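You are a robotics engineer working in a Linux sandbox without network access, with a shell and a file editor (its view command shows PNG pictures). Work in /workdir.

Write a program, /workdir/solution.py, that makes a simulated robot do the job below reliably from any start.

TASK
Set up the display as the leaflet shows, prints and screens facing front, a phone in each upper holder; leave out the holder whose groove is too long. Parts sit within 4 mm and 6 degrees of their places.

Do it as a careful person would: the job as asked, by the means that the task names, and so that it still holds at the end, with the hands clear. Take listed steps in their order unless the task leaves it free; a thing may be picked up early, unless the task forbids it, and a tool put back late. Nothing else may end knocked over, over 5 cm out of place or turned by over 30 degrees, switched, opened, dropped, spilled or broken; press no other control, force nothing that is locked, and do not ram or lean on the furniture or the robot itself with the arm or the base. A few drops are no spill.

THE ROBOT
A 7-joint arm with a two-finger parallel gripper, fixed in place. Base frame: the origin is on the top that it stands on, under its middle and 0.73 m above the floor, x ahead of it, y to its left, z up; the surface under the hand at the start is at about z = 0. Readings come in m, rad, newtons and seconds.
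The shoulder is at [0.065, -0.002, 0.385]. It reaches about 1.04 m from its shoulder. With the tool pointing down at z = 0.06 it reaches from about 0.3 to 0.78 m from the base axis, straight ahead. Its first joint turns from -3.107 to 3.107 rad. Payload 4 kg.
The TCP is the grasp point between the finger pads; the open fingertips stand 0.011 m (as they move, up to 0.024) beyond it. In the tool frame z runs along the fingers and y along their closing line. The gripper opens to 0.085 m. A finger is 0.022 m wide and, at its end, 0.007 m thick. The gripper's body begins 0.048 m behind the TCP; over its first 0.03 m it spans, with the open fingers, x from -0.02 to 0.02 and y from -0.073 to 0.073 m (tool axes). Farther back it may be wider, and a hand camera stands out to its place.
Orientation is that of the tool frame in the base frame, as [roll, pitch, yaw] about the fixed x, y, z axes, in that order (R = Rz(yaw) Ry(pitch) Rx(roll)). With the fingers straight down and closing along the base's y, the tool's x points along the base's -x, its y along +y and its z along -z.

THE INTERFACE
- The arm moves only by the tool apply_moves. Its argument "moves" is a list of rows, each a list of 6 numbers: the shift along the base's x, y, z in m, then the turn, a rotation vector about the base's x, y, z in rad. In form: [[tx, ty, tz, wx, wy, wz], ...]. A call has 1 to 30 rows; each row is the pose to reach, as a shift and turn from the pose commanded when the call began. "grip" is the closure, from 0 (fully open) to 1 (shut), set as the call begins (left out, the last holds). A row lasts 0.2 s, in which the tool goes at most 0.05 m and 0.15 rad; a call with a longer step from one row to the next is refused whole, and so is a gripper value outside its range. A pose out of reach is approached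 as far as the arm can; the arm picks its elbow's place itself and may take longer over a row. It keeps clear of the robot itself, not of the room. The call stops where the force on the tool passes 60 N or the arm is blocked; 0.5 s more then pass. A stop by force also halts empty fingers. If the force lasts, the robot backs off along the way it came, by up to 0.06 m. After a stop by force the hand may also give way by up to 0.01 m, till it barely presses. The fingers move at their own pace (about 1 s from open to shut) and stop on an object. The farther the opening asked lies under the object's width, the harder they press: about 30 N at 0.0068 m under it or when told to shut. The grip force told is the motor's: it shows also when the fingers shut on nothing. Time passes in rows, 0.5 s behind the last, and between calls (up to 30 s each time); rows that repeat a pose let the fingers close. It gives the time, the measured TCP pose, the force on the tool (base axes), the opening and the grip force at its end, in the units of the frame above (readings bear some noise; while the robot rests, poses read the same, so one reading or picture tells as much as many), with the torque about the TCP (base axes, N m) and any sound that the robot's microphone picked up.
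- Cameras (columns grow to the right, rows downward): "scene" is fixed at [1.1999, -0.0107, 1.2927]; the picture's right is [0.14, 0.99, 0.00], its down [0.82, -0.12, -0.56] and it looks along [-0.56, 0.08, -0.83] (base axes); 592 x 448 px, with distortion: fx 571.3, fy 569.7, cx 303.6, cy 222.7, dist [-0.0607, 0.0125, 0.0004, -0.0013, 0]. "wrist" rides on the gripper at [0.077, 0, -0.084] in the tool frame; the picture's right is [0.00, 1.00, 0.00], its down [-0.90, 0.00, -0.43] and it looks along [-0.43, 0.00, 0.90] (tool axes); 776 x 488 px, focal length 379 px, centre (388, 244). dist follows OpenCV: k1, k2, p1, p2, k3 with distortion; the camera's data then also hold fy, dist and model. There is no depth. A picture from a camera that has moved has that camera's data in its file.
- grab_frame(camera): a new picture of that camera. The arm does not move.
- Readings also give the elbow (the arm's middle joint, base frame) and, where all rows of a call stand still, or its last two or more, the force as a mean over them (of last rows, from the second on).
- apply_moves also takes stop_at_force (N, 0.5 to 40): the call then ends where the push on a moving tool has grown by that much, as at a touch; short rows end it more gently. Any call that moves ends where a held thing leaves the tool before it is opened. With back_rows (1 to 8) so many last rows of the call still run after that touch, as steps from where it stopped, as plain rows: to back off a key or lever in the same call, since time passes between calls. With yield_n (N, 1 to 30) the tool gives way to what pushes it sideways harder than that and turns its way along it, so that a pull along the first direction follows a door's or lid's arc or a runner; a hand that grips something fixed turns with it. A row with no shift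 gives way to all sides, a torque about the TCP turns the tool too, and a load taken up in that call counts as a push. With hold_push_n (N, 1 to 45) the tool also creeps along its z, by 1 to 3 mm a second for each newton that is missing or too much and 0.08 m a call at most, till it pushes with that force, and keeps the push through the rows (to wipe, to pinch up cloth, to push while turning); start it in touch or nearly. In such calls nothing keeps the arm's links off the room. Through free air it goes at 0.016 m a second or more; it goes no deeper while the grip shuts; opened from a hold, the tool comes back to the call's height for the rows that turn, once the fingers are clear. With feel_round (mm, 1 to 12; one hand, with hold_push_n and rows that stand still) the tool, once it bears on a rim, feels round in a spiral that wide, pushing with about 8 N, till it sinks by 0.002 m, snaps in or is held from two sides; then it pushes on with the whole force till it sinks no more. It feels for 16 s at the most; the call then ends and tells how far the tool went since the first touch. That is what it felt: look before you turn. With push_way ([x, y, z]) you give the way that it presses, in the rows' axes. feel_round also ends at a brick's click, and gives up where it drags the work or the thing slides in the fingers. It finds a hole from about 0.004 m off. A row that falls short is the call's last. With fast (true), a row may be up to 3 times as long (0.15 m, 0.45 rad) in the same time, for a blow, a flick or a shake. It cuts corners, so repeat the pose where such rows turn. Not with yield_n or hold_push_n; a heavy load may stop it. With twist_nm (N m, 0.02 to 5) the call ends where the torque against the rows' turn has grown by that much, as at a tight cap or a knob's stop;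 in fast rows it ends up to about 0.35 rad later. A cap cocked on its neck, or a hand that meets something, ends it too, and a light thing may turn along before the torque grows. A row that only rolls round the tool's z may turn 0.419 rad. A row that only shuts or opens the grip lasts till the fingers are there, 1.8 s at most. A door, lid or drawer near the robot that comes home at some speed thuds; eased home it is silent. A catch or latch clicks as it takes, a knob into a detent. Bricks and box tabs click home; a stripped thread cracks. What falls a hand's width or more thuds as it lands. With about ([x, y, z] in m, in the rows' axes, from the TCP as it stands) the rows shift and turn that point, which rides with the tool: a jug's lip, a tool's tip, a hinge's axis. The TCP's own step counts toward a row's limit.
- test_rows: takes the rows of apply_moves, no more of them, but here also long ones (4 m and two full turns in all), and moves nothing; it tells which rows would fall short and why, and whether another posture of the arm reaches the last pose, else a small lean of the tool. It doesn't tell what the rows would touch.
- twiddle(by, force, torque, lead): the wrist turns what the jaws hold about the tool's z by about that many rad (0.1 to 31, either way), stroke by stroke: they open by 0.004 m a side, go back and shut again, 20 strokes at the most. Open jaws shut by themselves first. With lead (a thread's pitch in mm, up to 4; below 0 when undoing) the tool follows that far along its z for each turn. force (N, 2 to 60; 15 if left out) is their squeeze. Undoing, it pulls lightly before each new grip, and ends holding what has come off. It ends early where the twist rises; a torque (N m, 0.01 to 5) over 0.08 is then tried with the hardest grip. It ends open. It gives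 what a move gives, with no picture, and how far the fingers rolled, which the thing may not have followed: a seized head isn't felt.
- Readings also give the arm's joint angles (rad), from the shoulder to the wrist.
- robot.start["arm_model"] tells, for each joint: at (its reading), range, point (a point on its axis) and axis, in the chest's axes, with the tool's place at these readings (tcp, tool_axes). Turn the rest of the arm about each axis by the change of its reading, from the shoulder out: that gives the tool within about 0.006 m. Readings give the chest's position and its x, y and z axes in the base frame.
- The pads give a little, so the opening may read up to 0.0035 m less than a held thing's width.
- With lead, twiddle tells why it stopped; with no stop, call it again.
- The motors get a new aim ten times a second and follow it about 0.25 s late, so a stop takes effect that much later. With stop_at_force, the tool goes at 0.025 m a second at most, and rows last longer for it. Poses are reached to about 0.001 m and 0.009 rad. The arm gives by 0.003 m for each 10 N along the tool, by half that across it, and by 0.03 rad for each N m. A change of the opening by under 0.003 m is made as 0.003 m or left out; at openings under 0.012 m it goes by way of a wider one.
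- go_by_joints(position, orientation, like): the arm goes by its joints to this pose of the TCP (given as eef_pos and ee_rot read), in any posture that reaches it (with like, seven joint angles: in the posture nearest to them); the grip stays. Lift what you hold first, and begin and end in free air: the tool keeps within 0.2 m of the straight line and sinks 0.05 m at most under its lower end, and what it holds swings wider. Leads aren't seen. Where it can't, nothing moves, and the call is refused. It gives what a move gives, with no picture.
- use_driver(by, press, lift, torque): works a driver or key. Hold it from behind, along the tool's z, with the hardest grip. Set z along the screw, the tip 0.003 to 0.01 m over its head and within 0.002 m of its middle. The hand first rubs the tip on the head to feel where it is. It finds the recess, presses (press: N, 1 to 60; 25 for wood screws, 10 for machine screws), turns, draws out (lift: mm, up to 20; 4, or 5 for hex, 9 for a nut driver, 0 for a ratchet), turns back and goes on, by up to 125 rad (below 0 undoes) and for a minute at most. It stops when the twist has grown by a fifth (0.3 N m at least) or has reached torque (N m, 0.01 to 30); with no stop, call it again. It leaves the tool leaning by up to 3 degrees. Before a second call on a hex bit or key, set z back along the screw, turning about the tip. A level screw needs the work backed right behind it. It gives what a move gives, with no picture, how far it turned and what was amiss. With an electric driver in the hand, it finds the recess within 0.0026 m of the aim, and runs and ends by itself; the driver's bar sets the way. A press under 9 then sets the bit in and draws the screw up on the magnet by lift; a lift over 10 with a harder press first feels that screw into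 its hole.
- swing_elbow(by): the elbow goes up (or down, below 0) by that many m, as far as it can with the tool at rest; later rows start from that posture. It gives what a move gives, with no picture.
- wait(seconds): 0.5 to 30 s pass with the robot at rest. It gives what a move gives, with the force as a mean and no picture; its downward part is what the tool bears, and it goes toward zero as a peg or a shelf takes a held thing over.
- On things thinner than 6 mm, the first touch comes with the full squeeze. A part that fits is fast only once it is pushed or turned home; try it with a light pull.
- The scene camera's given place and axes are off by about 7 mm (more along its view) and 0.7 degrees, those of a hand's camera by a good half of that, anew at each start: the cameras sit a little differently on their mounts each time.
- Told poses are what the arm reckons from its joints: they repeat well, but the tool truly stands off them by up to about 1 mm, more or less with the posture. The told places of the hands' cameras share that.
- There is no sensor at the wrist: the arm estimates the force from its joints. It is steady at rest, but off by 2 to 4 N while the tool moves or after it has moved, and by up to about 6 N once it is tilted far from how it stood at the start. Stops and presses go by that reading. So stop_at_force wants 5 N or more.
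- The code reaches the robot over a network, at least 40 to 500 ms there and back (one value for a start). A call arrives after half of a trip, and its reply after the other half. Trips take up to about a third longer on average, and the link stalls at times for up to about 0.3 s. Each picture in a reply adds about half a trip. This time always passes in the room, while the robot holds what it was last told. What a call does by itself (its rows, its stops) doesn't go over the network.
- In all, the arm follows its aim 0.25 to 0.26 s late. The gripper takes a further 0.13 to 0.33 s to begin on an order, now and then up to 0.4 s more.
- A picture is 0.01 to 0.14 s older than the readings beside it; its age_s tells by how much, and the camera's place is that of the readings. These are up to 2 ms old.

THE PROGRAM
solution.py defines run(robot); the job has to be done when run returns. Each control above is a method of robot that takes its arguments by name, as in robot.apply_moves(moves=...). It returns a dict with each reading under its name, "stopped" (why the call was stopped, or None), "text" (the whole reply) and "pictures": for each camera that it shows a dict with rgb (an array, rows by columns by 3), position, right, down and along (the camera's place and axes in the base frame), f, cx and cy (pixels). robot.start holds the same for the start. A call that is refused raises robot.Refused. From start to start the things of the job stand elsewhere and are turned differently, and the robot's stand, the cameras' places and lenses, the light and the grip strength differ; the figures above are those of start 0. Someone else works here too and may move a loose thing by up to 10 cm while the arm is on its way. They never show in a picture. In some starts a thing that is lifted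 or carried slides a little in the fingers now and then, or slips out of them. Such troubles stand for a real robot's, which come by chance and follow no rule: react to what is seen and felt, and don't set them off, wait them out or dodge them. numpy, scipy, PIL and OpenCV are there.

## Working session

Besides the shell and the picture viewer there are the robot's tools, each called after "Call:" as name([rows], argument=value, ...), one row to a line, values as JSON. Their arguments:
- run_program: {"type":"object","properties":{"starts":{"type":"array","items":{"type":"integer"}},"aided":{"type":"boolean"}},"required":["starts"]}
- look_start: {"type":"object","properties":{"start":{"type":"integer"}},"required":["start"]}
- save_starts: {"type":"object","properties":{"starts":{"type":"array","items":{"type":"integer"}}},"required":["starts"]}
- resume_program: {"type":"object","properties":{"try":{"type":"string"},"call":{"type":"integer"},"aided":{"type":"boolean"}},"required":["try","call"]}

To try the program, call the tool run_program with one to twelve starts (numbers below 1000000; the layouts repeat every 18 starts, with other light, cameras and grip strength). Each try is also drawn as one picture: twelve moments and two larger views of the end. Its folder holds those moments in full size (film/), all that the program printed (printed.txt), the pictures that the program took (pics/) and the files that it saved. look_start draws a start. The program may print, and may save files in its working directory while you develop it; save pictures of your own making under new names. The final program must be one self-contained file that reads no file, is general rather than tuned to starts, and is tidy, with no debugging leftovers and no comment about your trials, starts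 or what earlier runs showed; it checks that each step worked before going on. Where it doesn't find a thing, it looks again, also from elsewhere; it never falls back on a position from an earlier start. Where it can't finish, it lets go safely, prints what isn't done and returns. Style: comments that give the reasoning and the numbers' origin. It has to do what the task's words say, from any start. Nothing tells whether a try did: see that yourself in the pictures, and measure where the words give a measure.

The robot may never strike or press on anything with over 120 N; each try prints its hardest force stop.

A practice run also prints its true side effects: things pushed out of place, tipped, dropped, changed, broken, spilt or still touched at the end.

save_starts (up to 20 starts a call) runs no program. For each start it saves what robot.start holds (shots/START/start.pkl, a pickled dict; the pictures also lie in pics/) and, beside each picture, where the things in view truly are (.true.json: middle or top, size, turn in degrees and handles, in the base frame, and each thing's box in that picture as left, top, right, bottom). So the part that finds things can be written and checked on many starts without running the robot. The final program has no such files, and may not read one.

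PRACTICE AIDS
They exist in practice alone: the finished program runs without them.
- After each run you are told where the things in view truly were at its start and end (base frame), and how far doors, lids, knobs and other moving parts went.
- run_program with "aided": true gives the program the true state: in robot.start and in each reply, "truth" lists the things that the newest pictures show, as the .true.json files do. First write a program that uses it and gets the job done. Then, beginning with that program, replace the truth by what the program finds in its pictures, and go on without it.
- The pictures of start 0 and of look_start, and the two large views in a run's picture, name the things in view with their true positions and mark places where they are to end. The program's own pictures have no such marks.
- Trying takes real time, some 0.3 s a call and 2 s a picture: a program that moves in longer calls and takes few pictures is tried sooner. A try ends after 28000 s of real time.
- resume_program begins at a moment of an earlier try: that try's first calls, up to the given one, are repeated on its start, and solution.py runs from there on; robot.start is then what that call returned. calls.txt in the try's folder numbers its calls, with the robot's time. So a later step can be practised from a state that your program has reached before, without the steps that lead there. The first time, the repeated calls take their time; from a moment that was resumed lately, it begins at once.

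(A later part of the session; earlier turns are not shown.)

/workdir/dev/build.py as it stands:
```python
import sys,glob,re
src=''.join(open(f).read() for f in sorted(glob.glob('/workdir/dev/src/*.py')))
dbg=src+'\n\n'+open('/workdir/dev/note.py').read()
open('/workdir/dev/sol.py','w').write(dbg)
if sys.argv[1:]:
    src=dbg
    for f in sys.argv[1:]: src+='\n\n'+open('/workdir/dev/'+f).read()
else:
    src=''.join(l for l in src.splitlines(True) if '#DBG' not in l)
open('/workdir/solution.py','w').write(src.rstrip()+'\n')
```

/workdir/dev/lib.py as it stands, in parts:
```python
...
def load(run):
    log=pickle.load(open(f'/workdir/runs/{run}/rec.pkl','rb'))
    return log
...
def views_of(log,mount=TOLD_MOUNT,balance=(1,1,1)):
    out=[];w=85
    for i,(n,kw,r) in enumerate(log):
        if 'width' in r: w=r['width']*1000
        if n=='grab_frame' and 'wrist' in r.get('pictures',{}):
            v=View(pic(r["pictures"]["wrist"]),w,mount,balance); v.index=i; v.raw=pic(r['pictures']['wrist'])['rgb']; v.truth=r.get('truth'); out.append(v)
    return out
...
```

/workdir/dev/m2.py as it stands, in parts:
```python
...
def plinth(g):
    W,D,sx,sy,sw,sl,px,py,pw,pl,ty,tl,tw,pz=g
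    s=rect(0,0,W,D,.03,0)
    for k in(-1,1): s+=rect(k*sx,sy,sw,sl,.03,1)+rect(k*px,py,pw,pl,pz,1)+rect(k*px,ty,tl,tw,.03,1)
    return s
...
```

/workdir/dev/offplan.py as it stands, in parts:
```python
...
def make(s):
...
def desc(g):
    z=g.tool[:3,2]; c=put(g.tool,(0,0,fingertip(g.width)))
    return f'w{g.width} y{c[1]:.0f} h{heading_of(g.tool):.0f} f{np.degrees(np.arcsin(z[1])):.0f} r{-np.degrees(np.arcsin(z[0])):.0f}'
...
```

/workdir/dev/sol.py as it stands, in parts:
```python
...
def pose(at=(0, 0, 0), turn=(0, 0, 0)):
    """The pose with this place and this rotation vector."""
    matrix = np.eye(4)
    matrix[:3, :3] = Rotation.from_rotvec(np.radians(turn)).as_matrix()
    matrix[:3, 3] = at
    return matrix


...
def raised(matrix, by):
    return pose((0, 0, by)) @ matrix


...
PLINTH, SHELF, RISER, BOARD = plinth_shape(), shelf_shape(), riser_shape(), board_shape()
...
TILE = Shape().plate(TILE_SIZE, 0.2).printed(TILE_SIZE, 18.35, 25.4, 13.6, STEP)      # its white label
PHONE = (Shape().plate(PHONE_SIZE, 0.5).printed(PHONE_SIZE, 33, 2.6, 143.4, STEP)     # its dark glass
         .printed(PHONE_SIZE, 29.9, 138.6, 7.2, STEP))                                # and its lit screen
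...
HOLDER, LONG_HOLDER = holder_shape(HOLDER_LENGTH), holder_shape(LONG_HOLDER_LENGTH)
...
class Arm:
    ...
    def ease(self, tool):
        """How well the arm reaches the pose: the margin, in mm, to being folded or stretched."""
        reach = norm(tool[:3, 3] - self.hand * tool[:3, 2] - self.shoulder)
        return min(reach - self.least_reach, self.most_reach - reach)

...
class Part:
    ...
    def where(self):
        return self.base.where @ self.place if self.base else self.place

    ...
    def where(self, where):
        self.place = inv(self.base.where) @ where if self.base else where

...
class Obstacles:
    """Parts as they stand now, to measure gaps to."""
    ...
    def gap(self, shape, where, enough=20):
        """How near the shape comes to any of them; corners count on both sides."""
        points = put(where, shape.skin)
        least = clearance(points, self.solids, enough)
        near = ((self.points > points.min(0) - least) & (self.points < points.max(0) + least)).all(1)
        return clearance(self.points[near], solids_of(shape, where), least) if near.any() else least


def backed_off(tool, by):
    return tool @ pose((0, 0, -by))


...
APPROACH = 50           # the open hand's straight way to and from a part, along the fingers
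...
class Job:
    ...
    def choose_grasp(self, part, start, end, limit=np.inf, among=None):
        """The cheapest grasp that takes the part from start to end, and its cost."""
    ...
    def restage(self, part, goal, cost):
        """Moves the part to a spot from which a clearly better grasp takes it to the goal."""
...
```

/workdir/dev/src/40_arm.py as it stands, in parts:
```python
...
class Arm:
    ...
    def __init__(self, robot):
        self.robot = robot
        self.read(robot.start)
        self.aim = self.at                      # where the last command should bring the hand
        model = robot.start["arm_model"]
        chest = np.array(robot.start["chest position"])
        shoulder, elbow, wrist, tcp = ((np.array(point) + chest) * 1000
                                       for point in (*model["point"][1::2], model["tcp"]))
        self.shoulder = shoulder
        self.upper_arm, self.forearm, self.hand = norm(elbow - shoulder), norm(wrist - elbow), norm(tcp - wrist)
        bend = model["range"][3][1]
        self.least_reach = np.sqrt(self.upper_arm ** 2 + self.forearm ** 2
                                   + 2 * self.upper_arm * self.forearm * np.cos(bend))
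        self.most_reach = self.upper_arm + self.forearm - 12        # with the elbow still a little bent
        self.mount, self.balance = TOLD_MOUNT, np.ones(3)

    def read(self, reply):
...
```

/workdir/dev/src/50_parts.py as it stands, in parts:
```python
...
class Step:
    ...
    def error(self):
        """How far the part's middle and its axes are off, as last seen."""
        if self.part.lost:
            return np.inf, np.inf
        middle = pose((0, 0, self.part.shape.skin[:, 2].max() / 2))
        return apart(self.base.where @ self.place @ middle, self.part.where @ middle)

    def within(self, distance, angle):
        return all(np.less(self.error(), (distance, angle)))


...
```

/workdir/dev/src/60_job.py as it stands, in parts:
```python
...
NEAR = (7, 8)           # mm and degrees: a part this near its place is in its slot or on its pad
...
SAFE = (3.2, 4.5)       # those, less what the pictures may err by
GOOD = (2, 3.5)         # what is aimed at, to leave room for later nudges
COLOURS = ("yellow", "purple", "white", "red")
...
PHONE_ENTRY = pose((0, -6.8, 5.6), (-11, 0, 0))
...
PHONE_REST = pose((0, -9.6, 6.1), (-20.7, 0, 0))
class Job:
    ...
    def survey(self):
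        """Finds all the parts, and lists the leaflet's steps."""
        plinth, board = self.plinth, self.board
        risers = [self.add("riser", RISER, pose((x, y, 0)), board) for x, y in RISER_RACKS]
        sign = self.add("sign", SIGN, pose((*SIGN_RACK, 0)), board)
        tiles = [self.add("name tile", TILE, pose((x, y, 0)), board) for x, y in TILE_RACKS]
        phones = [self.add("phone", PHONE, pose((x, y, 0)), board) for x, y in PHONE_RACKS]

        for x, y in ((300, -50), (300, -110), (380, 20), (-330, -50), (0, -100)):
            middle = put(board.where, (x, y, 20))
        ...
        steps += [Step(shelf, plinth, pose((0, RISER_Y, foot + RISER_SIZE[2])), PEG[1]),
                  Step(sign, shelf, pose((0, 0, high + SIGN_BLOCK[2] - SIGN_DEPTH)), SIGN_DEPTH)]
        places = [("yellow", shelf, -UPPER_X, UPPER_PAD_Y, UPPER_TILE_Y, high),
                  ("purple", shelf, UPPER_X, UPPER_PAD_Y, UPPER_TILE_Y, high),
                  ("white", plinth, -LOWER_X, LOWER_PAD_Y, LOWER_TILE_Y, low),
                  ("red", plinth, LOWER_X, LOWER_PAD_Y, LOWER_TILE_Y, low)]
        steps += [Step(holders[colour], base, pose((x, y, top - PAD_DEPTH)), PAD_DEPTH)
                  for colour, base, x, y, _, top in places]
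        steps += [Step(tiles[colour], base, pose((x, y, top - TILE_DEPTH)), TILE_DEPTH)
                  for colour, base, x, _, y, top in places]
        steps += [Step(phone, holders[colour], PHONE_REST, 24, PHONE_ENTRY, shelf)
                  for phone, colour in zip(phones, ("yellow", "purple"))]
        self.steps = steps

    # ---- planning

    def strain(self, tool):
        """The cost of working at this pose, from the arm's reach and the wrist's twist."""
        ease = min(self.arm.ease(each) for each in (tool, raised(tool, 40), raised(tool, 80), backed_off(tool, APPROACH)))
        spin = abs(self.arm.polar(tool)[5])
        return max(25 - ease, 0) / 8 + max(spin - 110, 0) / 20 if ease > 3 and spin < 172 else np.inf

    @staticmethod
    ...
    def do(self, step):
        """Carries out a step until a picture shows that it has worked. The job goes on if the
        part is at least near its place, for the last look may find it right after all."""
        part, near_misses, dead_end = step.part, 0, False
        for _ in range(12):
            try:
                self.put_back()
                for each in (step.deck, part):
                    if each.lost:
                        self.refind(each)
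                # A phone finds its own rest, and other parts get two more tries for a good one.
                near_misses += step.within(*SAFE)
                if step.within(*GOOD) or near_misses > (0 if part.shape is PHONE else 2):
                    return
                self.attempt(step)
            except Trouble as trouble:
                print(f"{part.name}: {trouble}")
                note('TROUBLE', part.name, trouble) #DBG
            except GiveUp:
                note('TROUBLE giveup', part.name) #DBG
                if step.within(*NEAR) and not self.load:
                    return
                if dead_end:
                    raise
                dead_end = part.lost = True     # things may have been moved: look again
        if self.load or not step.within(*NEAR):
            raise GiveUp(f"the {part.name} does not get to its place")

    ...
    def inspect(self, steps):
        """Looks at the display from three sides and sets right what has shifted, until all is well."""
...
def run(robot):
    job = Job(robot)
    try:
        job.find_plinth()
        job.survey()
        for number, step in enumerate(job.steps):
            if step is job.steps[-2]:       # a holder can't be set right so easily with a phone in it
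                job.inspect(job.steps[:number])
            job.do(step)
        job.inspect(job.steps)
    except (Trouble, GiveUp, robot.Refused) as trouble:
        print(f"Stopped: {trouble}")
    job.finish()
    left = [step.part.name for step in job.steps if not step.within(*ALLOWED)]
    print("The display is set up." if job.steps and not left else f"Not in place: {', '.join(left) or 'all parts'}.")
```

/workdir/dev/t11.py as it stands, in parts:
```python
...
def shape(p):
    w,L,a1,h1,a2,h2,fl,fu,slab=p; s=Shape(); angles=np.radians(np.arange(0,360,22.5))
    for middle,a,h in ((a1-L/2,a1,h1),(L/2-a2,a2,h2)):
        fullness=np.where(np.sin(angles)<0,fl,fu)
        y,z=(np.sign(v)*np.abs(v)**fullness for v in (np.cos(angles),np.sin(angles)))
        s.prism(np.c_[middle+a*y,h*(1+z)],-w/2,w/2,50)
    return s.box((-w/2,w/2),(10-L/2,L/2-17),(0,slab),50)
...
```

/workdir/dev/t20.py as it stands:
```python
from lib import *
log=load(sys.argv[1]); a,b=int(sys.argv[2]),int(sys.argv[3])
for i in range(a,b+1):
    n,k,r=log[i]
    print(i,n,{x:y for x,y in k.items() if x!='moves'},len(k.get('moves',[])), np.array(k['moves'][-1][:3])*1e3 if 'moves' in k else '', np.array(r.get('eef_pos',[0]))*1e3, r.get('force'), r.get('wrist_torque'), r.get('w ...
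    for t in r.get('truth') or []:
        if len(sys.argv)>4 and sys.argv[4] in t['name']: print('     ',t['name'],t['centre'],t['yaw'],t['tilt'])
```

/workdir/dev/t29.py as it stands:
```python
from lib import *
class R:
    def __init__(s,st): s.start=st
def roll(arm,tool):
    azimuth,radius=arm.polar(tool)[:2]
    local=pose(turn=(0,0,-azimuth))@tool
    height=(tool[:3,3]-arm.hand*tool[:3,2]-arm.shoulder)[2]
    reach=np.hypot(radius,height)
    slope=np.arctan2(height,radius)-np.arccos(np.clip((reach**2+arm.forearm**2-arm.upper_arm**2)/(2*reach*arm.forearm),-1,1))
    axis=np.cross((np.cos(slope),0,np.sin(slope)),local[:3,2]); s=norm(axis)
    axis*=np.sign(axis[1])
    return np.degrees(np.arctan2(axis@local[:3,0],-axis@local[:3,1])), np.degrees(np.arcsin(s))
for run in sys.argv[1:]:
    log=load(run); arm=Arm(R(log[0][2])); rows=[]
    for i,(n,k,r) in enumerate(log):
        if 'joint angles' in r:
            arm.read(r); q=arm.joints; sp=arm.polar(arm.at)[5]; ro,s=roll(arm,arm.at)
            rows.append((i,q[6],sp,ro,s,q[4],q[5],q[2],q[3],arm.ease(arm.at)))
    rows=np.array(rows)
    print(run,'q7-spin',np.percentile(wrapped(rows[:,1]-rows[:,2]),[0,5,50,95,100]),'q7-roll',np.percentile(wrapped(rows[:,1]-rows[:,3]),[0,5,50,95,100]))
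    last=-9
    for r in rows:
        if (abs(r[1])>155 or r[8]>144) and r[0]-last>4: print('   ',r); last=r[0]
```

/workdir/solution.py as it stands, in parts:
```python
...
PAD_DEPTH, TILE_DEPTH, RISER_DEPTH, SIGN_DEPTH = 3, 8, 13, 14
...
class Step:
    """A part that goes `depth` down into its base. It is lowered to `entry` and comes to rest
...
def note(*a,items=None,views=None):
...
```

```bash
cd /workdir/dev; cat > offplan2.py <<'E'
from offplan import *
from t29 import roll
E
sed -i 's/^for run in sys.argv\[1:\]:/for run in (sys.argv[1:] if __name__=="__main__" else []):/' t29.py
cat >> offplan2.py <<'E'
for s in map(int,sys.argv[1:]):
    job,steps=make(s); out=[]
    robot=Obstacles(job.parts[:1]); way=next(w for w in range(45) if robot.gap(SHELF,job.plinth.where@pose((0,-w,0))@steps[2].place)>4)
    if way: job.plinth.where=job.plinth.where@pose((0,-way-3,0))
    for st in steps:
        goal=st.base.where@st.place
        g,c=job.choose_grasp(st.part,st.part.where,goal); t=''
        if st.part.glaze and c>10:
            job.take=job.lift=lambda *a:None; job.set_down=st.part.stands_at; c0=c; job.restage(st.part,goal,c); g,c=job.choose_grasp(st.part,st.part.where,goal)
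            if c!=c0: t=f'R{c0:.0f}>'
        if g is None: out.append(st.part.name+' NONE')
        else:
            e=[min(job.arm.ease(each) for each in (tool, raised(tool, 40), raised(tool, 80), backed_off(tool, APPROACH))) for tool in (st.part.where@g.tool,goal@g.tool)]
            q=[roll(job.arm,w@g.tool)[0] for w in (st.part.where,goal)]
            if min(e)<16 or c>7 or max(map(abs,q))>150: out.append(f'{st.part.name} {t}{c:.1f} {desc(g)} e{e[0]:.0f},{e[1]:.0f} q{q[0]:.0f},{q[1]:.0f}')
        st.part.base=st.base; st.part.place=st.place
    print(s,'\n    '.join(out),flush=True)
E
python3 build.py hook.py; time python3 offplan2.py $(seq 0 17)
```

```text
0 
1 yellow holder 7.4 w74 y0 h180 f4 r-0 e161,42 q-116,-79
    purple holder 2.1 w60 y20 h-90 f-0 r0 e203,15 q-38,-25
2 
3 yellow holder 7.4 w74 y0 h180 f4 r-0 e162,43 q-116,-79
    purple holder 2.0 w60 y20 h-90 f-0 r0 e201,16 q-38,-25
4 yellow holder 3.9 w74 y0 h179 f4 r-10 e42,36 q-167,-31
    purple holder 10.3 w74 y0 h-177 f3 r35 e144,19 q-157,-177
5 yellow holder 6.5 w74 y0 h179 f4 r-15 e48,18 q-173,-23
    red holder 2.0 w60 y10 h-90 f-0 r0 e218,32 q-150,-8
6 
7 
8 
9 yellow holder 3.9 w74 y0 h179 f4 r-10 e34,77 q-157,-30
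    purple holder Rinf>12.1 w74 y0 h-177 f3 r40 e55,4 q28,174
10 
11 
12 yellow holder 7.0 w74 y0 h180 f4 r-0 e140,65 q-109,-71
13 
14 
15 yellow holder 7.5 w74 y0 h-1 f4 r-15 e26,20 q-43,156
16 
17 yellow holder 3.9 w74 y0 h179 f4 r-10 e30,74 q-153,-30
    purple holder 13.9 w74 y0 h-176 f3 r45 e139,10 q-155,172
real	0m31.627s
user	0m31.721s
sys	0m0.072s
```

```bash
cd /workdir/dev; python3 - <<'E'
import re
p='src/40_arm.py'; s=open(p).read()
s=s.replace('''        self.least_reach = np.sqrt(self.upper_arm ** 2 + self.forearm ** 2
                                   + 2 * self.upper_arm * self.forearm * np.cos(bend))
''','''        # Fully folded, with 5 mm more for the joints' offsets to the side.
        self.least_reach = 5 + np.sqrt(self.upper_arm ** 2 + self.forearm ** 2
                                       + 2 * self.upper_arm * self.forearm * np.cos(bend))
''')
open(p,'w').write(s)
p='src/60_job.py'; s=open(p).read()
s=s.replace('''        return max(25 - ease, 0) / 8 + max(spin - 110, 0) / 20 if ease > 3 and spin < 172 else np.inf''',
'''        return max(20 - ease, 0) ** 2 / 60 + max(spin - 110, 0) / 20 if ease > 0 and spin < 172 else np.inf''')
open(p,'w').write(s)
E
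grep -n "ease" src/*.py; python3 build.py hook.py; time python3 offplan2.py 1 3 4 5 9 12 15 17
```

```text
src/40_arm.py:51:    def ease(self, tool):
src/60_job.py:96:        easiest = max(tools, key=arm.ease)
src/60_job.py:97:        good = (tool for tool in tools if arm.ease(tool) > 15 and room.gap(hand_shape(FULL_OPENING), tool, 25) > 20)
src/60_job.py:316:        ease = min(self.arm.ease(each) for each in (tool, raised(tool, 40), raised(tool, 80), backed_off(tool, APPROACH)))
src/60_job.py:318:        return max(20 - ease, 0) ** 2 / 60 + max(spin - 110, 0) / 20 if ease > 0 and spin < 172 else np.inf
src/60_job.py:434:        self.release(part.base)
src/60_job.py:441:    def release(self, base):
src/60_job.py:539:        self.release(None)
src/60_job.py:577:                return self.release(step.base)
src/60_job.py:588:        self.release(part.base)
src/60_job.py:687:                self.release(None)
1 yellow holder 7.4 w74 y0 h180 f4 r-0 e156,37 q-116,-79
3 yellow holder 7.4 w74 y0 h180 f4 r-0 e157,38 q-116,-79
    purple holder 2.3 w60 y20 h-90 f-0 r0 e201,11 q-38,-25
4 yellow holder 3.9 w74 y0 h179 f4 r-10 e37,31 q-167,-31
    purple holder 10.1 w74 y0 h-177 f3 r35 e144,14 q-157,-177
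5 yellow holder 6.4 w74 y0 h179 f4 r-15 e43,13 q-173,-23
    red holder 2.0 w60 y10 h-90 f-0 r0 e213,27 q-150,-8
9 yellow holder 3.9 w74 y0 h179 f4 r-10 e29,72 q-157,-30
    purple holder Rinf>12.7 w74 y0 h-176 f3 r45 e56,12 q27,174
12 yellow holder 7.0 w74 y0 h180 f4 r-0 e135,60 q-109,-71
15 riser 0.8 w12 y3 h-90 f12 r0 e61,15 q14,3
    sign 0.9 w80 y3 h-90 f12 r0 e151,15 q25,3
    yellow holder 7.3 w74 y0 h-1 f4 r-15 e21,15 q-43,156
17 yellow holder 3.9 w74 y0 h179 f4 r-10 e25,69 q-153,-30
    purple holder 14.9 w74 y0 h-176 f3 r45 e134,9 q-155,174
real	0m25.016s
user	0m24.899s
sys	0m0.150s
```

```bash
cd /workdir/dev; python3 - <<'E'
p='src/50_parts.py'; s=open(p).read()
old='''        """How far the part's middle and its axes are off, as last seen."""
        if self.part.lost:
            return np.inf, np.inf
        middle = pose((0, 0, self.part.shape.skin[:, 2].max() / 2))
'''
new='''        """How far the part's middle and its axes are off, as last seen. A holder with one end
        up on its pad's rim is judged by where it would carry a phone's middle."""
        if self.part.lost:
            return np.inf, np.inf
        middle = pose((0, 0, (PHONE if self.part.glaze else self.part.shape).skin[:, 2].max() / 2))
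'''
assert old in s; s=s.replace(old,new); open(p,'w').write(s)
p='src/60_job.py'; s=open(p).read()
old='''                # A phone finds its own rest, and other parts get two more tries for a good one.
                near_misses += step.within(*SAFE)
                if step.within(*GOOD) or near_misses > (0 if part.shape is PHONE else 2):
                    return
'''
new='''                near_misses += step.within(*NEAR)
                if step.within(*(SAFE if part.shape is PHONE else GOOD)) or near_misses > 2:
                    return                      # a phone finds its own rest, which can't be bettered
'''
assert old in s; s=s.replace(old,new)
old='''        for number, step in enumerate(job.steps):
            if step is job.steps[-2]:       # a holder can't be set right so easily with a phone in it
                job.inspect(job.steps[:number])
            job.do(step)
        job.inspect(job.steps)
'''
new='''        # A holder is harder to set right once its tile is in, and again once its phone is.
        for done, step in enumerate(job.steps, 1):
            job.do(step)
            if step.part.shape in (HOLDER, TILE, PHONE) and all(later.part.shape is not step.part.shape
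                                                                for later in job.steps[done:]):
                job.inspect(job.steps[:done])
'''
assert old in s; s=s.replace(old,new); open(p,'w').write(s)
E
grep -n "def run" -A22 src/60_job.py
```

```text
690:def run(robot):
691-    job = Job(robot)
692-    try:
693-        job.find_plinth()
694-        job.survey()
695-        # A holder is harder to set right once its tile is in, and again once its phone is.
696-        for done, step in enumerate(job.steps, 1):
697-            job.do(step)
698-            if step.part.shape in (HOLDER, TILE, PHONE) and all(later.part.shape is not step.part.shape
699-                                                                for later in job.steps[done:]):
700-                job.inspect(job.steps[:done])
701-    except (Trouble, GiveUp, robot.Refused) as trouble:
702-        print(f"Stopped: {trouble}")
703-    job.finish()
704-    left = [step.part.name for step in job.steps if not step.within(*ALLOWED)]
705-    print("The display is set up." if job.steps and not left else f"Not in place: {', '.join(left) or 'all parts'}.")
```

```bash
cd /workdir/dev; python3 - <<'E'
p='src/60_job.py'; s=open(p).read()
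old=s[s.index("        job.survey()\n        # A holder is harder"):s.index("    except (Trouble, GiveUp, robot.Refused)")]
new='''        done = []
        for stage in job.survey():
            for step in stage:
                job.do(step)
            done += stage
            job.inspect(done)
'''
s=s.replace(old,new)
old=s[s.index("        steps += [Step(tiles[colour], base"):s.index("    # ---- planning")]
new='''        stages = [steps, [Step(tiles[colour], base, pose((x, y, top - TILE_DEPTH)), TILE_DEPTH)
                          for colour, base, x, _, y, top in places],
                  [Step(phone, holders[colour], PHONE_REST, 24, PHONE_ENTRY, shelf)
                   for phone, colour in zip(phones, ("yellow", "purple"))]]
        self.steps = sum(stages, [])
        return stages

'''
s=s.replace(old,new)
s=s.replace('''        """Finds all the parts, and lists the leaflet's steps."""''','''        """Finds all the parts, and gives the leaflet's steps in three stages. Each is to be checked
        before the next, for a holder is harder to set right once its tile or its phone is in."""''')
open(p,'w').write(s)
E
cat exp8.py; cat > exp9.py <<'E'
_peck=Job.peck
def _p(self,step):
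    if step.part.glaze and step.base is not self.board and not getattr(step,'spoilt',0):
        step.spoilt=1; k=COLOURS.index(step.part.colour); keep=step.entry
        step.entry=pose([(-3.3,0,0),(3.3,0,0),(3.3,1,0),(0,-5,0)][k])@keep; note('SPOIL',step.part.name)
        try: return _peck(self,step)
        finally: step.entry=keep
    return _peck(self,step)
Job.peck=_p
E
python3 build.py hook.py exp9.py; python3 -c "import ast;ast.parse(open('/workdir/solution.py').read())"
```

```text
_settle=Job.attempt
def _att(self,step):
    _settle(self,step)
    if step.part.shape is SIGN and not getattr(self,'n',0):
        self.n=1
        for k in range(4):
            self.take(step.part,step.part.where); self.go(step.goal@pose(turn=(5*(-1)**k,0,0))@inv(self.held),1.5,touching=True,stop_at_force=8); self.release(step.base)
            self.measure(step,[self.look()]); self.straighten(step); views=[self.look()]; self.refresh(step.deck,views); self.measure(step,views)
Job.attempt=_att
```

Call:
run_program(starts=[63,71,58,38], aided=true)

```text
start 63: the program ran to its end; ended at 80 s after 28 calls; force stops 0; side effects: none; picture: runs/035_start63/film.png
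truly, at the start (base frame, m): display riser middle [0.212, -0.38, 0.057], turned 90.0 degrees; display riser middle [0.212, -0.322, 0.057], turned 90.0 degrees; display shelf middle [0.357, -0.55, 0.029], turned 169.0 degrees; green sign middle [0.307, -0.353, 0.062], turned 90.0 degrees; dummy phone middle [0.197, 0.115, 0.085], turned 90.0 degrees; yellow phone holder middle [0.31, 0.085, 0.033], turned 0.0 degrees; yellow name tile middle [0.442, -0.393, 0.027], turned 90.0 degrees; dummy phone middle [0.197, 0.23, 0.085], turned 90.0 degrees; purple phone holder middle [0.388, 0.179, 0.033], turned 102.0 degrees; purple name tile middle [0.442, -0.318, 0.027], turned 90.0 degrees; white phone holder middle [0.42, 0.085, 0.033], turned 0.0 degrees; white name tile middle [0.382, -0.393, 0.027], turned 90.0 degrees; red phone holder middle [0.31, 0.265, 0.032], turned 0.0 degrees; red name tile middle [0.382, -0.318, 0.027], turned 90.0 degrees; display plinth middle [0.292, -0.125, 0.021], turned 90.0 degrees; display ware board middle [0.312, -0.125, 0.021], turned 90.0 degrees
truly, at the end (base frame, m): display riser middle [0.212, -0.38, 0.057], turned 90.0 degrees; display riser middle [0.212, -0.322, 0.057], turned 90.0 degrees; display shelf middle [0.357, -0.55, 0.029], turned 169.0 degrees; green sign middle [0.307, -0.353, 0.062], turned 90.0 degrees; dummy phone middle [0.197, 0.115, 0.085], turned 90.0 degrees; yellow phone holder middle [0.31, 0.085, 0.033], turned 0.0 degrees; yellow name tile middle [0.442, -0.393, 0.027], turned 90.0 degrees; dummy phone middle [0.197, 0.23, 0.085], turned 90.0 degrees; purple phone holder middle [0.388, 0.179, 0.033], turned 102.0 degrees; purple name tile middle [0.442, -0.318, 0.027], turned 90.0 degrees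; white phone holder middle [0.42, 0.085, 0.033], turned 0.0 degrees; white name tile middle [0.382, -0.393, 0.027], turned 90.0 degrees; red phone holder middle [0.31, 0.265, 0.032], turned 0.0 degrees; red name tile middle [0.382, -0.318, 0.027], turned 90.0 degrees; display plinth middle [0.292, -0.125, 0.021], turned 90.0 degrees; display ware board middle [0.312, -0.125, 0.021], turned 90.0 degrees
Stopped: the hand was held up on its way
Not in place: all parts.

start 71: the program ran to its end; ended at 774 s after 413 calls; force stops 0; side effects: none; picture: runs/035_start71/film.png
truly, at the start (base frame, m): display riser middle [0.212, -0.38, 0.057], turned 90.0 degrees; display riser middle [0.212, -0.322, 0.057], turned 90.0 degrees; display shelf middle [0.312, -0.493, 0.029], turned 180.0 degrees; green sign middle [0.307, -0.353, 0.062], turned 90.0 degrees; dummy phone middle [0.197, 0.115, 0.085], turned 90.0 degrees; yellow phone holder middle [0.31, 0.085, 0.033], turned 0.0 degrees; yellow name tile middle [0.442, -0.393, 0.027], turned 90.0 degrees; dummy phone middle [0.197, 0.23, 0.085], turned 90.0 degrees; purple phone holder middle [0.42, 0.175, 0.033], turned 0.0 degrees; purple name tile middle [0.442, -0.318, 0.027], turned 90.0 degrees; white phone holder middle [0.42, 0.085, 0.033], turned 0.0 degrees; white name tile middle [0.382, -0.393, 0.027], turned 90.0 degrees; red phone holder middle [0.31, 0.265, 0.032], turned 0.0 degrees; red name tile middle [0.382, -0.318, 0.027], turned 90.0 degrees; display leaflet middle [-0.001, -0.486, 0.133], turned 88.0 degrees; display plinth middle [0.292, -0.125, 0.021], turned 90.0 degrees
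truly, at the end (base frame, m): display riser middle [0.229, -0.26, 0.061], turned 90.0 degrees; display riser middle [0.228, 0.01, 0.061], turned 90.0 degrees; display shelf middle [0.229, -0.125, 0.112], turned 90.0 degrees; green sign middle [0.229, -0.125, 0.165], turned 90.0 degrees; dummy phone middle [0.201, -0.21, 0.179], turned 91.0 degrees; yellow phone holder middle [0.216, -0.21, 0.125], turned 0.0 degrees; yellow name tile middle [0.276, -0.21, 0.114], turned 90.0 degrees; dummy phone middle [0.201, -0.04, 0.179], turned 91.0 degrees; purple phone holder middle [0.216, -0.039, 0.125], turned 0.0 degrees; purple name tile middle [0.275, -0.041, 0.114], turned 90.0 degrees; white phone holder middle [0.343, -0.186, 0.048], turned -1.0 degrees; white name tile middle [0.401, -0.186, 0.037], turned 90.0 degrees; red phone holder middle [0.342, -0.066, 0.047], turned 0.0 degrees; red name tile middle [0.4, -0.065, 0.037], turned 90.0 degrees; display plinth middle [0.292, -0.125, 0.021], turned 90.0 degrees; display ware board middle [0.312, -0.125, 0.021], turned 90.0 degrees
shelf: it slipped out of the fingers
white holder: it slipped out of the fingers
The display is set up.

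start 58: the program ran to its end; ended at 789 s after 385 calls; force stops 0; side effects: none; picture: runs/035_start58/film.png
truly, at the start (base frame, m): display riser middle [0.212, -0.33, 0.057], turned 90.0 degrees; display riser middle [0.212, -0.272, 0.057], turned 90.0 degrees; display shelf middle [0.339, -0.496, 0.029], turned 21.0 degrees; green sign middle [0.307, -0.303, 0.062], turned 90.0 degrees; dummy phone middle [0.197, 0.165, 0.085], turned 90.0 degrees; yellow phone holder middle [0.31, 0.135, 0.033], turned 0.0 degrees; yellow name tile middle [0.442, -0.343, 0.027], turned 90.0 degrees; dummy phone middle [0.197, 0.28, 0.085], turned 90.0 degrees; purple phone holder middle [0.391, 0.217, 0.033], turned -11.0 degrees; purple name tile middle [0.442, -0.268, 0.027], turned 90.0 degrees; white phone holder middle [0.42, 0.135, 0.033], turned 0.0 degrees; white name tile middle [0.382, -0.343, 0.027], turned 90.0 degrees; red phone holder middle [0.297, 0.316, 0.032], turned -46.0 degrees; red name tile middle [0.382, -0.268, 0.027], turned 90.0 degrees; display leaflet middle [0.008, -0.43, 0.133], turned 93.0 degrees
truly, at the end (base frame, m): display riser middle [0.229, -0.21, 0.061], turned 90.0 degrees; display riser middle [0.229, 0.06, 0.061], turned 90.0 degrees; display shelf middle [0.23, -0.075, 0.112], turned 90.0 degrees; green sign middle [0.23, -0.074, 0.165], turned 90.0 degrees; dummy phone middle [0.202, -0.16, 0.179], turned 91.0 degrees; yellow phone holder middle [0.217, -0.161, 0.125], turned 1.0 degrees; yellow name tile middle [0.276, -0.16, 0.114], turned 90.0 degrees; dummy phone middle [0.201, 0.011, 0.179], turned 90.0 degrees; purple phone holder middle [0.216, 0.011, 0.125], turned 0.0 degrees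; purple name tile middle [0.276, 0.011, 0.114], turned 90.0 degrees; white phone holder middle [0.342, -0.135, 0.048], turned -2.0 degrees; white name tile middle [0.401, -0.135, 0.037], turned 90.0 degrees; red phone holder middle [0.342, -0.016, 0.047], turned 0.0 degrees; red name tile middle [0.401, -0.015, 0.037], turned 90.0 degrees; display plinth middle [0.292, -0.075, 0.021], turned 90.0 degrees; display ware board middle [0.312, -0.075, 0.021], turned 90.0 degrees
The display is set up.

start 38: the program ran to its end; ended at 722 s after 340 calls; force stops 0; side effects: none; picture: runs/035_start38/film.png
truly, at the start (base frame, m): display riser middle [0.489, -0.048, 0.057], turned 135.0 degrees; display riser middle [0.448, -0.007, 0.057], turned 135.0 degrees; display shelf middle [0.64, -0.057, 0.029], turned -135.0 degrees; green sign middle [0.537, 0.038, 0.062], turned 135.0 degrees; dummy phone middle [0.129, 0.291, 0.085], turned 135.0 degrees; yellow phone holder middle [0.232, 0.345, 0.033], turned -125.0 degrees; yellow name tile middle [0.661, 0.106, 0.027], turned 135.0 degrees; dummy phone middle [0.047, 0.373, 0.085], turned 135.0 degrees; purple phone holder middle [0.244, 0.492, 0.033], turned 45.0 degrees; purple name tile middle [0.608, 0.159, 0.027], turned 135.0 degrees; white phone holder middle [0.307, 0.428, 0.033], turned 45.0 degrees; white name tile middle [0.619, 0.063, 0.027], turned 135.0 degrees; red phone holder middle [0.098, 0.465, 0.032], turned -20.0 degrees; red name tile middle [0.566, 0.116, 0.027], turned 135.0 degrees; display leaflet middle [0.392, -0.28, 0.133], turned 143.0 degrees
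truly, at the end (base frame, m): display riser middle [0.226, 0.24, 0.062], turned 135.0 degrees; display shelf middle [0.322, 0.145, 0.112], turned 135.0 degrees; green sign middle [0.321, 0.146, 0.165], turned 135.0 degrees; dummy phone middle [0.129, 0.291, 0.085], turned 135.0 degrees; yellow phone holder middle [0.375, 0.076, 0.125], turned 44.0 degrees; yellow name tile middle [0.414, 0.118, 0.114], turned 135.0 degrees; dummy phone middle [0.047, 0.373, 0.085], turned 135.0 degrees; purple phone holder middle [0.14, 0.13, 0.015], turned 111.0 degrees; purple name tile middle [0.294, 0.238, 0.114], turned 135.0 degrees; white phone holder middle [0.443, 0.183, 0.048], turned 44.0 degrees; white name tile middle [0.484, 0.224, 0.037], turned 135.0 degrees; red phone holder middle [0.358, 0.266, 0.047], turned 44.0 degrees; red name tile middle [0.4, 0.309, 0.037], turned 135.0 degrees; display plinth middle [0.366, 0.189, 0.021], turned 135.0 degrees; display ware board middle [0.38, 0.203, 0.021], turned 135.0 degrees
Stopped: no grasp takes the purple holder to its place
Not in place: purple holder, phone, phone.
```

```bash
cd /workdir/dev; tail -22 ../runs/035_start63/notes.txt | cut -c1-200; python3 t20.py 035_start63 22 28 | cut -c1-330; python3 - <<'E'
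from lib import *
log=load('035_start63')
for i in range(len(log)-6,len(log)):
    n,k,r=log[i]
    print(i,n,r.get('text','')[:700].replace('\n',' | ') if n!='grab_frame' else '')
E
```

```text
4 plinth [11.4 -0.94 -12.6 -0.15 -0.94 -4.10] 0.21 576
6 plinth [-3.44 3.07 4.38 0.37 -0.09 1.73] 0.36 584
6 plinth [-0.21 -3.17 4.89 -0.03 -0.04 1.75] 1.00 584
9 plinth [-1.67 1.18 5.56 0.05 -0.01 1.72] 0.23 460
9 plinth [-1.87 -1.21 5.22 -0.11 -0.01 1.73] 1.00 371
12 plinth [2.54 10.1 -9.53 0.30 0.73 -1.16] 0.17 250
12 plinth [-4.89 5.76 -17.8 0.14 0.26 0.54] 0.13 334
12 plinth [-7.42 -2.04 13.2 -0.44 0.14 -2.44] 0.38 296
14 plinth [-4.39 2.96 5.19 -0.20 -0.01 1.62] 0.35 296
14 plinth [1.09 -3.26 5.53 -0.07 -0.01 1.71] 1.00 457
17 plinth [-3.40 2.46 6.46 0.01 0.19 1.61] 0.34 345
17 plinth [-0.39 -2.41 5.12 0.13 0.15 1.68] 1.00 408
19 plinth [-5.10 0.11 5.43 0.06 -0.04 1.74] 0.36 458
19 plinth [1.62 -0.12 5.46 0.03 0.00 1.72] 0.98 544
19 mount [2.67 -3.06 4.63 0.05 0.14 -0.28] [292.4 -124.9 12.0 -0.01 -0.00 90.0] [0.96 1.00 1.11]
25 holder yellow True 0.91 0.94 [209.4 -17.8 -0.24 0.00 0.00 0.86] [13929, 12646, 12650, 11824, 11851, 11468]
25 holder yellow False 0.60 0.82 [390.3 -124.8 -0.19 -0.01 -0.01 -0.43] [9435, 9424, 8747, 12065, 11011, 10991]
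25 holder yellow False 0.31 0.32 [391.8 -139.3 0.01 0.01 -0.00 -1.53] [3323, 3542, 3542, 6247, 5972, 5972]
25 holder purple True 0.83 0.97 [304.3 -96.3 0.04 0.01 -0.02 101.7] [12850, 12285, 12285, 10309, 9968, 9968]
25 holder white True 0.93 0.97 [209.9 -128.3 0.19 -0.01 0.00 -0.03] [15223, 13621, 13621, 12608, 11397, 11397]
25 holder white True 0.23 0.35 [54.5 -50.3 -0.04 0.01 -0.00 -1.72] [2123, 1917, 1917, 1392, 938, 1256]
25 holder red True 0.91 0.93 [390.1 -18.0 -0.30 -0.01 -0.05 -0.46] [15111, 13923, 13952, 12345, 12383, 12222]
22 apply_moves {'grip': 0.0} 23 [-29.75  15.21  -0.11] [338.4 164.4 303.7] [-0.4, -0.8, 0.4] [0.16, 0.06, 0.05] 0.0852 62.5 
23 grab_frame {'camera': 'wrist'} 0  [0.] None None None None 
24 apply_moves {'grip': 0.0} 22 [ 9.7  32.29 -0.11] [348.2 196.8 303.3] [0.3, 1.1, 0.5] [-0.09, -0.05, 0.0] 0.0852 68.0 
25 grab_frame {'camera': 'wrist'} 0  [0.] None None None None 
26 apply_moves {'grip': 0.0} 26 [ 111.41 -417.5    27.7 ] [ 460.1 -220.7  330.8] [0.4, 1.6, 0.3] [-0.37, 0.18, -0.13] 0.0852 77.0 
27 apply_moves {'grip': 0.0} 13 [-135.58 -214.     12.79] [ 421.5 -312.1  336.8] [-0.4, 0.5, 0.0] [-0.06, 0.06, -0.05] 0.0852 78.8 
28 apply_moves {} 1 [ 0.   0.  13.2] [ 421.5 -311.4  349.7] [0.0, 0.6, -2.2] [-0.2, 0.04, -0.12] 0.0852 79.7 
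23 grab_frame 
24 apply_moves clock: 68.0 | eef_pos: [0.3482, 0.1968, 0.3033] | ee_rot: [3.142, -0.174, -0.871] | force: [0.3, 1.1, 0.5] | wrist_torque: [-0.09, -0.05, 0.0] | width: 0.0852 | grip_force: 0.0 | joint angles: [-1.552, -1.157, -1.136, 1.955, -0.953, 1.614, -0.347] | elbow: [0.0431, 0.3868, 0.5489] | joints allow a turn about the tool's z of: [2.967, -2.967] | chest position: [-0.0001, 0.0, 0.3851] | chest axes: [[1.0, 0.0, 0.0], [0.0, 1.0, 0.0], [0.0, 0.0, 1.0]]
25 grab_frame 
26 apply_moves clock: 77.0 | eef_pos: [0.4601, -0.2207, 0.3308] | ee_rot: [-3.129, -0.129, -0.97] | force: [0.4, 1.6, 0.3] | wrist_torque: [-0.37, 0.18, -0.13] | width: 0.0852 | grip_force: 0.0 | joint angles: [-2.812, -0.867, -1.518, 1.679, -0.927, 1.426, 0.393] | elbow: [0.3639, 0.1159, 0.6518] | joints allow a turn about the tool's z of: [3.665, -3.142] | chest position: [-0.0001, 0.0, 0.3851] | chest axes: [[1.0, 0.0, 0.0], [0.0, 1.0, 0.0], [0.0, 0.0, 1.0]]
27 apply_moves clock: 78.8 | eef_pos: [0.4215, -0.3121, 0.3368] | ee_rot: [-3.127, -0.147, -0.993] | force: [-0.4, 0.5, 0.0] | wrist_torque: [-0.06, 0.06, -0.05] | width: 0.0852 | grip_force: 0.1 | joint angles: [-3.063, -0.846, -1.569, 1.627, -0.935, 1.417, 0.552] | elbow: [0.377, 0.0369, 0.659] | out of reach, approached as far as the arm can: row 5 (row 5: joint 1 at its end (1 is at the shoulder); short by 0.005 m and 0.0 rad) | joints allow a turn about the tool's z of: [3.665, -2.443] | chest position: [-0.0001, 0.0, 0.3851] | chest axes: [[1.0, 0.0, 0.0], [0.0, 1.0, 0.0], [0.0, 0.0, 1.0]]
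28 apply_moves clock: 79.7 | eef_pos: [0.4215, -0.3114, 0.3497] | ee_rot: [-3.129, -0.148, -0.993] | force: [0.0, 0.6, -2.2] | wrist_torque: [-0.2, 0.04, -0.12] | width: 0.0852 | grip_force: 0.0 | joint angles: [-3.056, -0.833, -1.555, 1.604, -0.916, 1.44, 0.534] | elbow: [0.3731, 0.0381, 0.6639] | joints allow a turn about the tool's z of: [3.665, -2.443] | chest position: [-0.0001, 0.0, 0.3851] | chest axes: [[1.0, 0.0, 0.0], [0.0, 1.0, 0.0], [0.0, 0.0, 1.0]]
```

```bash
cd /workdir/dev; python3 events.py 035_start38 035_start71 035_start58 | cut -c1-200; grep -n "purple\|TROUBLE\|SPOIL\|SOUND" ../runs/035_start38/notes.txt | cut -c1-170
```

```text
== 035_start38 341
  124 IN HAND yellow phone holder [-0.2 -1.   3. ] w 79.3 z 125.0 tilt 1 0
  241 MOVED purple phone holder [252. 196. 125.] 45.0 0 -> [192. 148.  88.] 133.0 95 hand at 180 229
  242 MOVED purple phone holder [192. 148.  88.] 133.0 95 -> [140. 130.  15.] 111.0 162 hand at 229 300
== 035_start71 414
  114 IN HAND green sign [ 4.  -1.  -0.5] w 85.1 z 165.0 tilt 0 5
  120 MOVED green sign [ 233. -124.  165.] 90.0 5 -> [ 229. -124.  165.] 90.0 0 hand at 58 59
  200 IN HAND white phone holder [ -5.7  -0.2 134.2] w 51.9 z 33.0 tilt 0 0
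  370 IN HAND dummy phone [ 1.8 -0.1  6.8] w 70.8 z 128.0 tilt 0 0
  381 IN HAND dummy phone [-3.1 -0.   2. ] w 76.3 z 179.0 tilt 17 20
  403 IN HAND dummy phone [-3.1  0.1  3.3] w 76.3 z 179.0 tilt 16 21
== 035_start58 386
  344 IN HAND dummy phone [0.5 0.2 4.1] w 70.8 z 317.0 tilt 0 8
  353 IN HAND dummy phone [-4.6  0.   1.9] w 76.4 z 179.0 tilt 16 20
  375 IN HAND dummy phone [-3.   0.   3.2] w 76.4 z 179.0 tilt 16 21
14:23 holder purple True 0.71 0.98 [300.0 -128.0 0.11 -0.00 0.05 -0.00] [11302, 10448, 10444, 8660, 7778, 7778]
21:26 tiles ('white', 'red', 'yellow', 'purple')
73:118 SPOIL yellow holder
79:127 grasp purple holder 1.12 [0.00 20.0 26.5] -90.00 0.00
80:130 fit purple holder [-0.42 0.64 -0.01 0.08 0.01 0.13] 1.00 153
82:136 held purple holder [-0.24 0.44 -0.42 -0.01 -0.29 0.07] 0.91 208
83:139 held purple holder [-0.50 -0.07 0.03 -0.07 -0.18 0.19] 0.89 208
84:141 held purple holder [-0.81 0.03 -0.17 0.01 -0.13 0.00] 0.91 208
86:141 SPOIL purple holder
89:149 held purple holder [-0.71 -0.09 0.08 -0.06 -0.16 0.09] 0.92 208
90:151 held purple holder [-0.83 0.04 -0.13 -0.00 -0.09 -0.03] 0.93 208
94:158 fit purple holder [0.03 1.02 0.05 -0.00 0.00 0.31] 0.99 154
95:158 rests purple holder [0.03 1.02 0.05 -0.00 0.00 0.31] [1.02 0.31]
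103:171 SPOIL white holder
122:203 SPOIL red holder
141:227 fit purple holder [0.37 1.23 0.03 0.01 -0.00 0.83] 0.83 206
142:227 rests purple holder [0.37 1.23 0.03 0.01 -0.00 0.83] [1.28 0.83]
158:246 grasp purple name tile 0.00 [0.00 0.00 37.0] -90.00 0.00
159:248 fit purple name tile [-0.90 1.20 -0.00 -0.04 -0.01 0.22] 0.99 98
161:254 held purple name tile [-0.47 0.38 -0.00 -0.03 -0.10 0.00] 0.94 127
162:257 held purple name tile [0.00 0.02 0.06 -0.02 0.05 0.06] 0.97 127
163:259 held purple name tile [-0.03 -0.00 0.04 -0.01 0.06 0.05] 0.97 127
167:266 fit purple name tile [0.39 -0.30 -0.01 -0.27 0.00 -0.24] 1.00 102
168:266 rests purple name tile [0.39 -0.30 -0.01 -0.27 0.00 -0.24] [0.46 0.36]
198:311 fit purple holder [-0.01 -2.55 -0.04 0.00 -0.00 -0.14] 0.42 207
199:311 rests purple holder [0.37 1.23 0.03 0.01 -0.00 0.83] [inf inf]
206:311 fit purple name tile [0.45 -0.97 -0.01 -1.17 0.00 -0.46] 0.95 171
207:311 rests purple name tile [0.45 -0.97 -0.01 -1.17 0.00 -0.46] [0.81 1.26]
212:318 fit purple holder [-1.35 -2.49 -9.32 1.03 0.41 -0.39] 0.57 134
213:318 fit purple holder [0.00 0.00 0.00 0.00 0.00 0.00] 0 0
219:318 holder purple True 0.25 0.23 [75.0 220.0 0.71 0.18 -0.22 160.7] [2565, 2598, 2611, 2591, 2579, 2511]
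220:318 holder purple True 0.23 0.33 [75.0 216.7 18.7 0.15 -0.21 156.9] [2600, 2647, 2647, 2636, 2573, 2573]
221:318 holder purple True 0.15 0.15 [72.1 178.8 95.3 0.15 -0.22 160.8] [2425, 2408, 2338, 2188, 2089, 2058]
222:325 fit purple holder [0.24 -1.95 -12.8 1.01 -0.46 -0.84] 0.67 138
226:325 restage purple holder inf inf None
227:325 TROUBLE giveup purple holder
228:332 fit purple holder [-1.24 -0.03 -0.08 0.08 -0.07 0.13] 0.57 127
229:332 fit purple holder [0.00 0.00 0.00 0.00 0.00 0.00] 0 0
235:332 holder purple True 0.25 0.23 [74.9 219.5 0.71 0.17 -0.22 161.1] [2759, 2778, 2772, 2625, 2726, 2726]
236:332 holder purple True 0.24 0.32 [72.9 210.5 18.6 0.16 -0.21 157.0] [2789, 2842, 2841, 2788, 2812, 2809]
237:332 holder purple True 0.14 0.15 [72.0 181.7 95.3 0.17 -0.20 153.0] [2504, 2452, 2427, 2124, 2200, 2083]
238:339 fit purple holder [-0.13 0.21 -0.20 0.19 -0.02 0.19] 0.68 161
242:339 restage purple holder inf inf None
243:339 TROUBLE giveup purple holder
```

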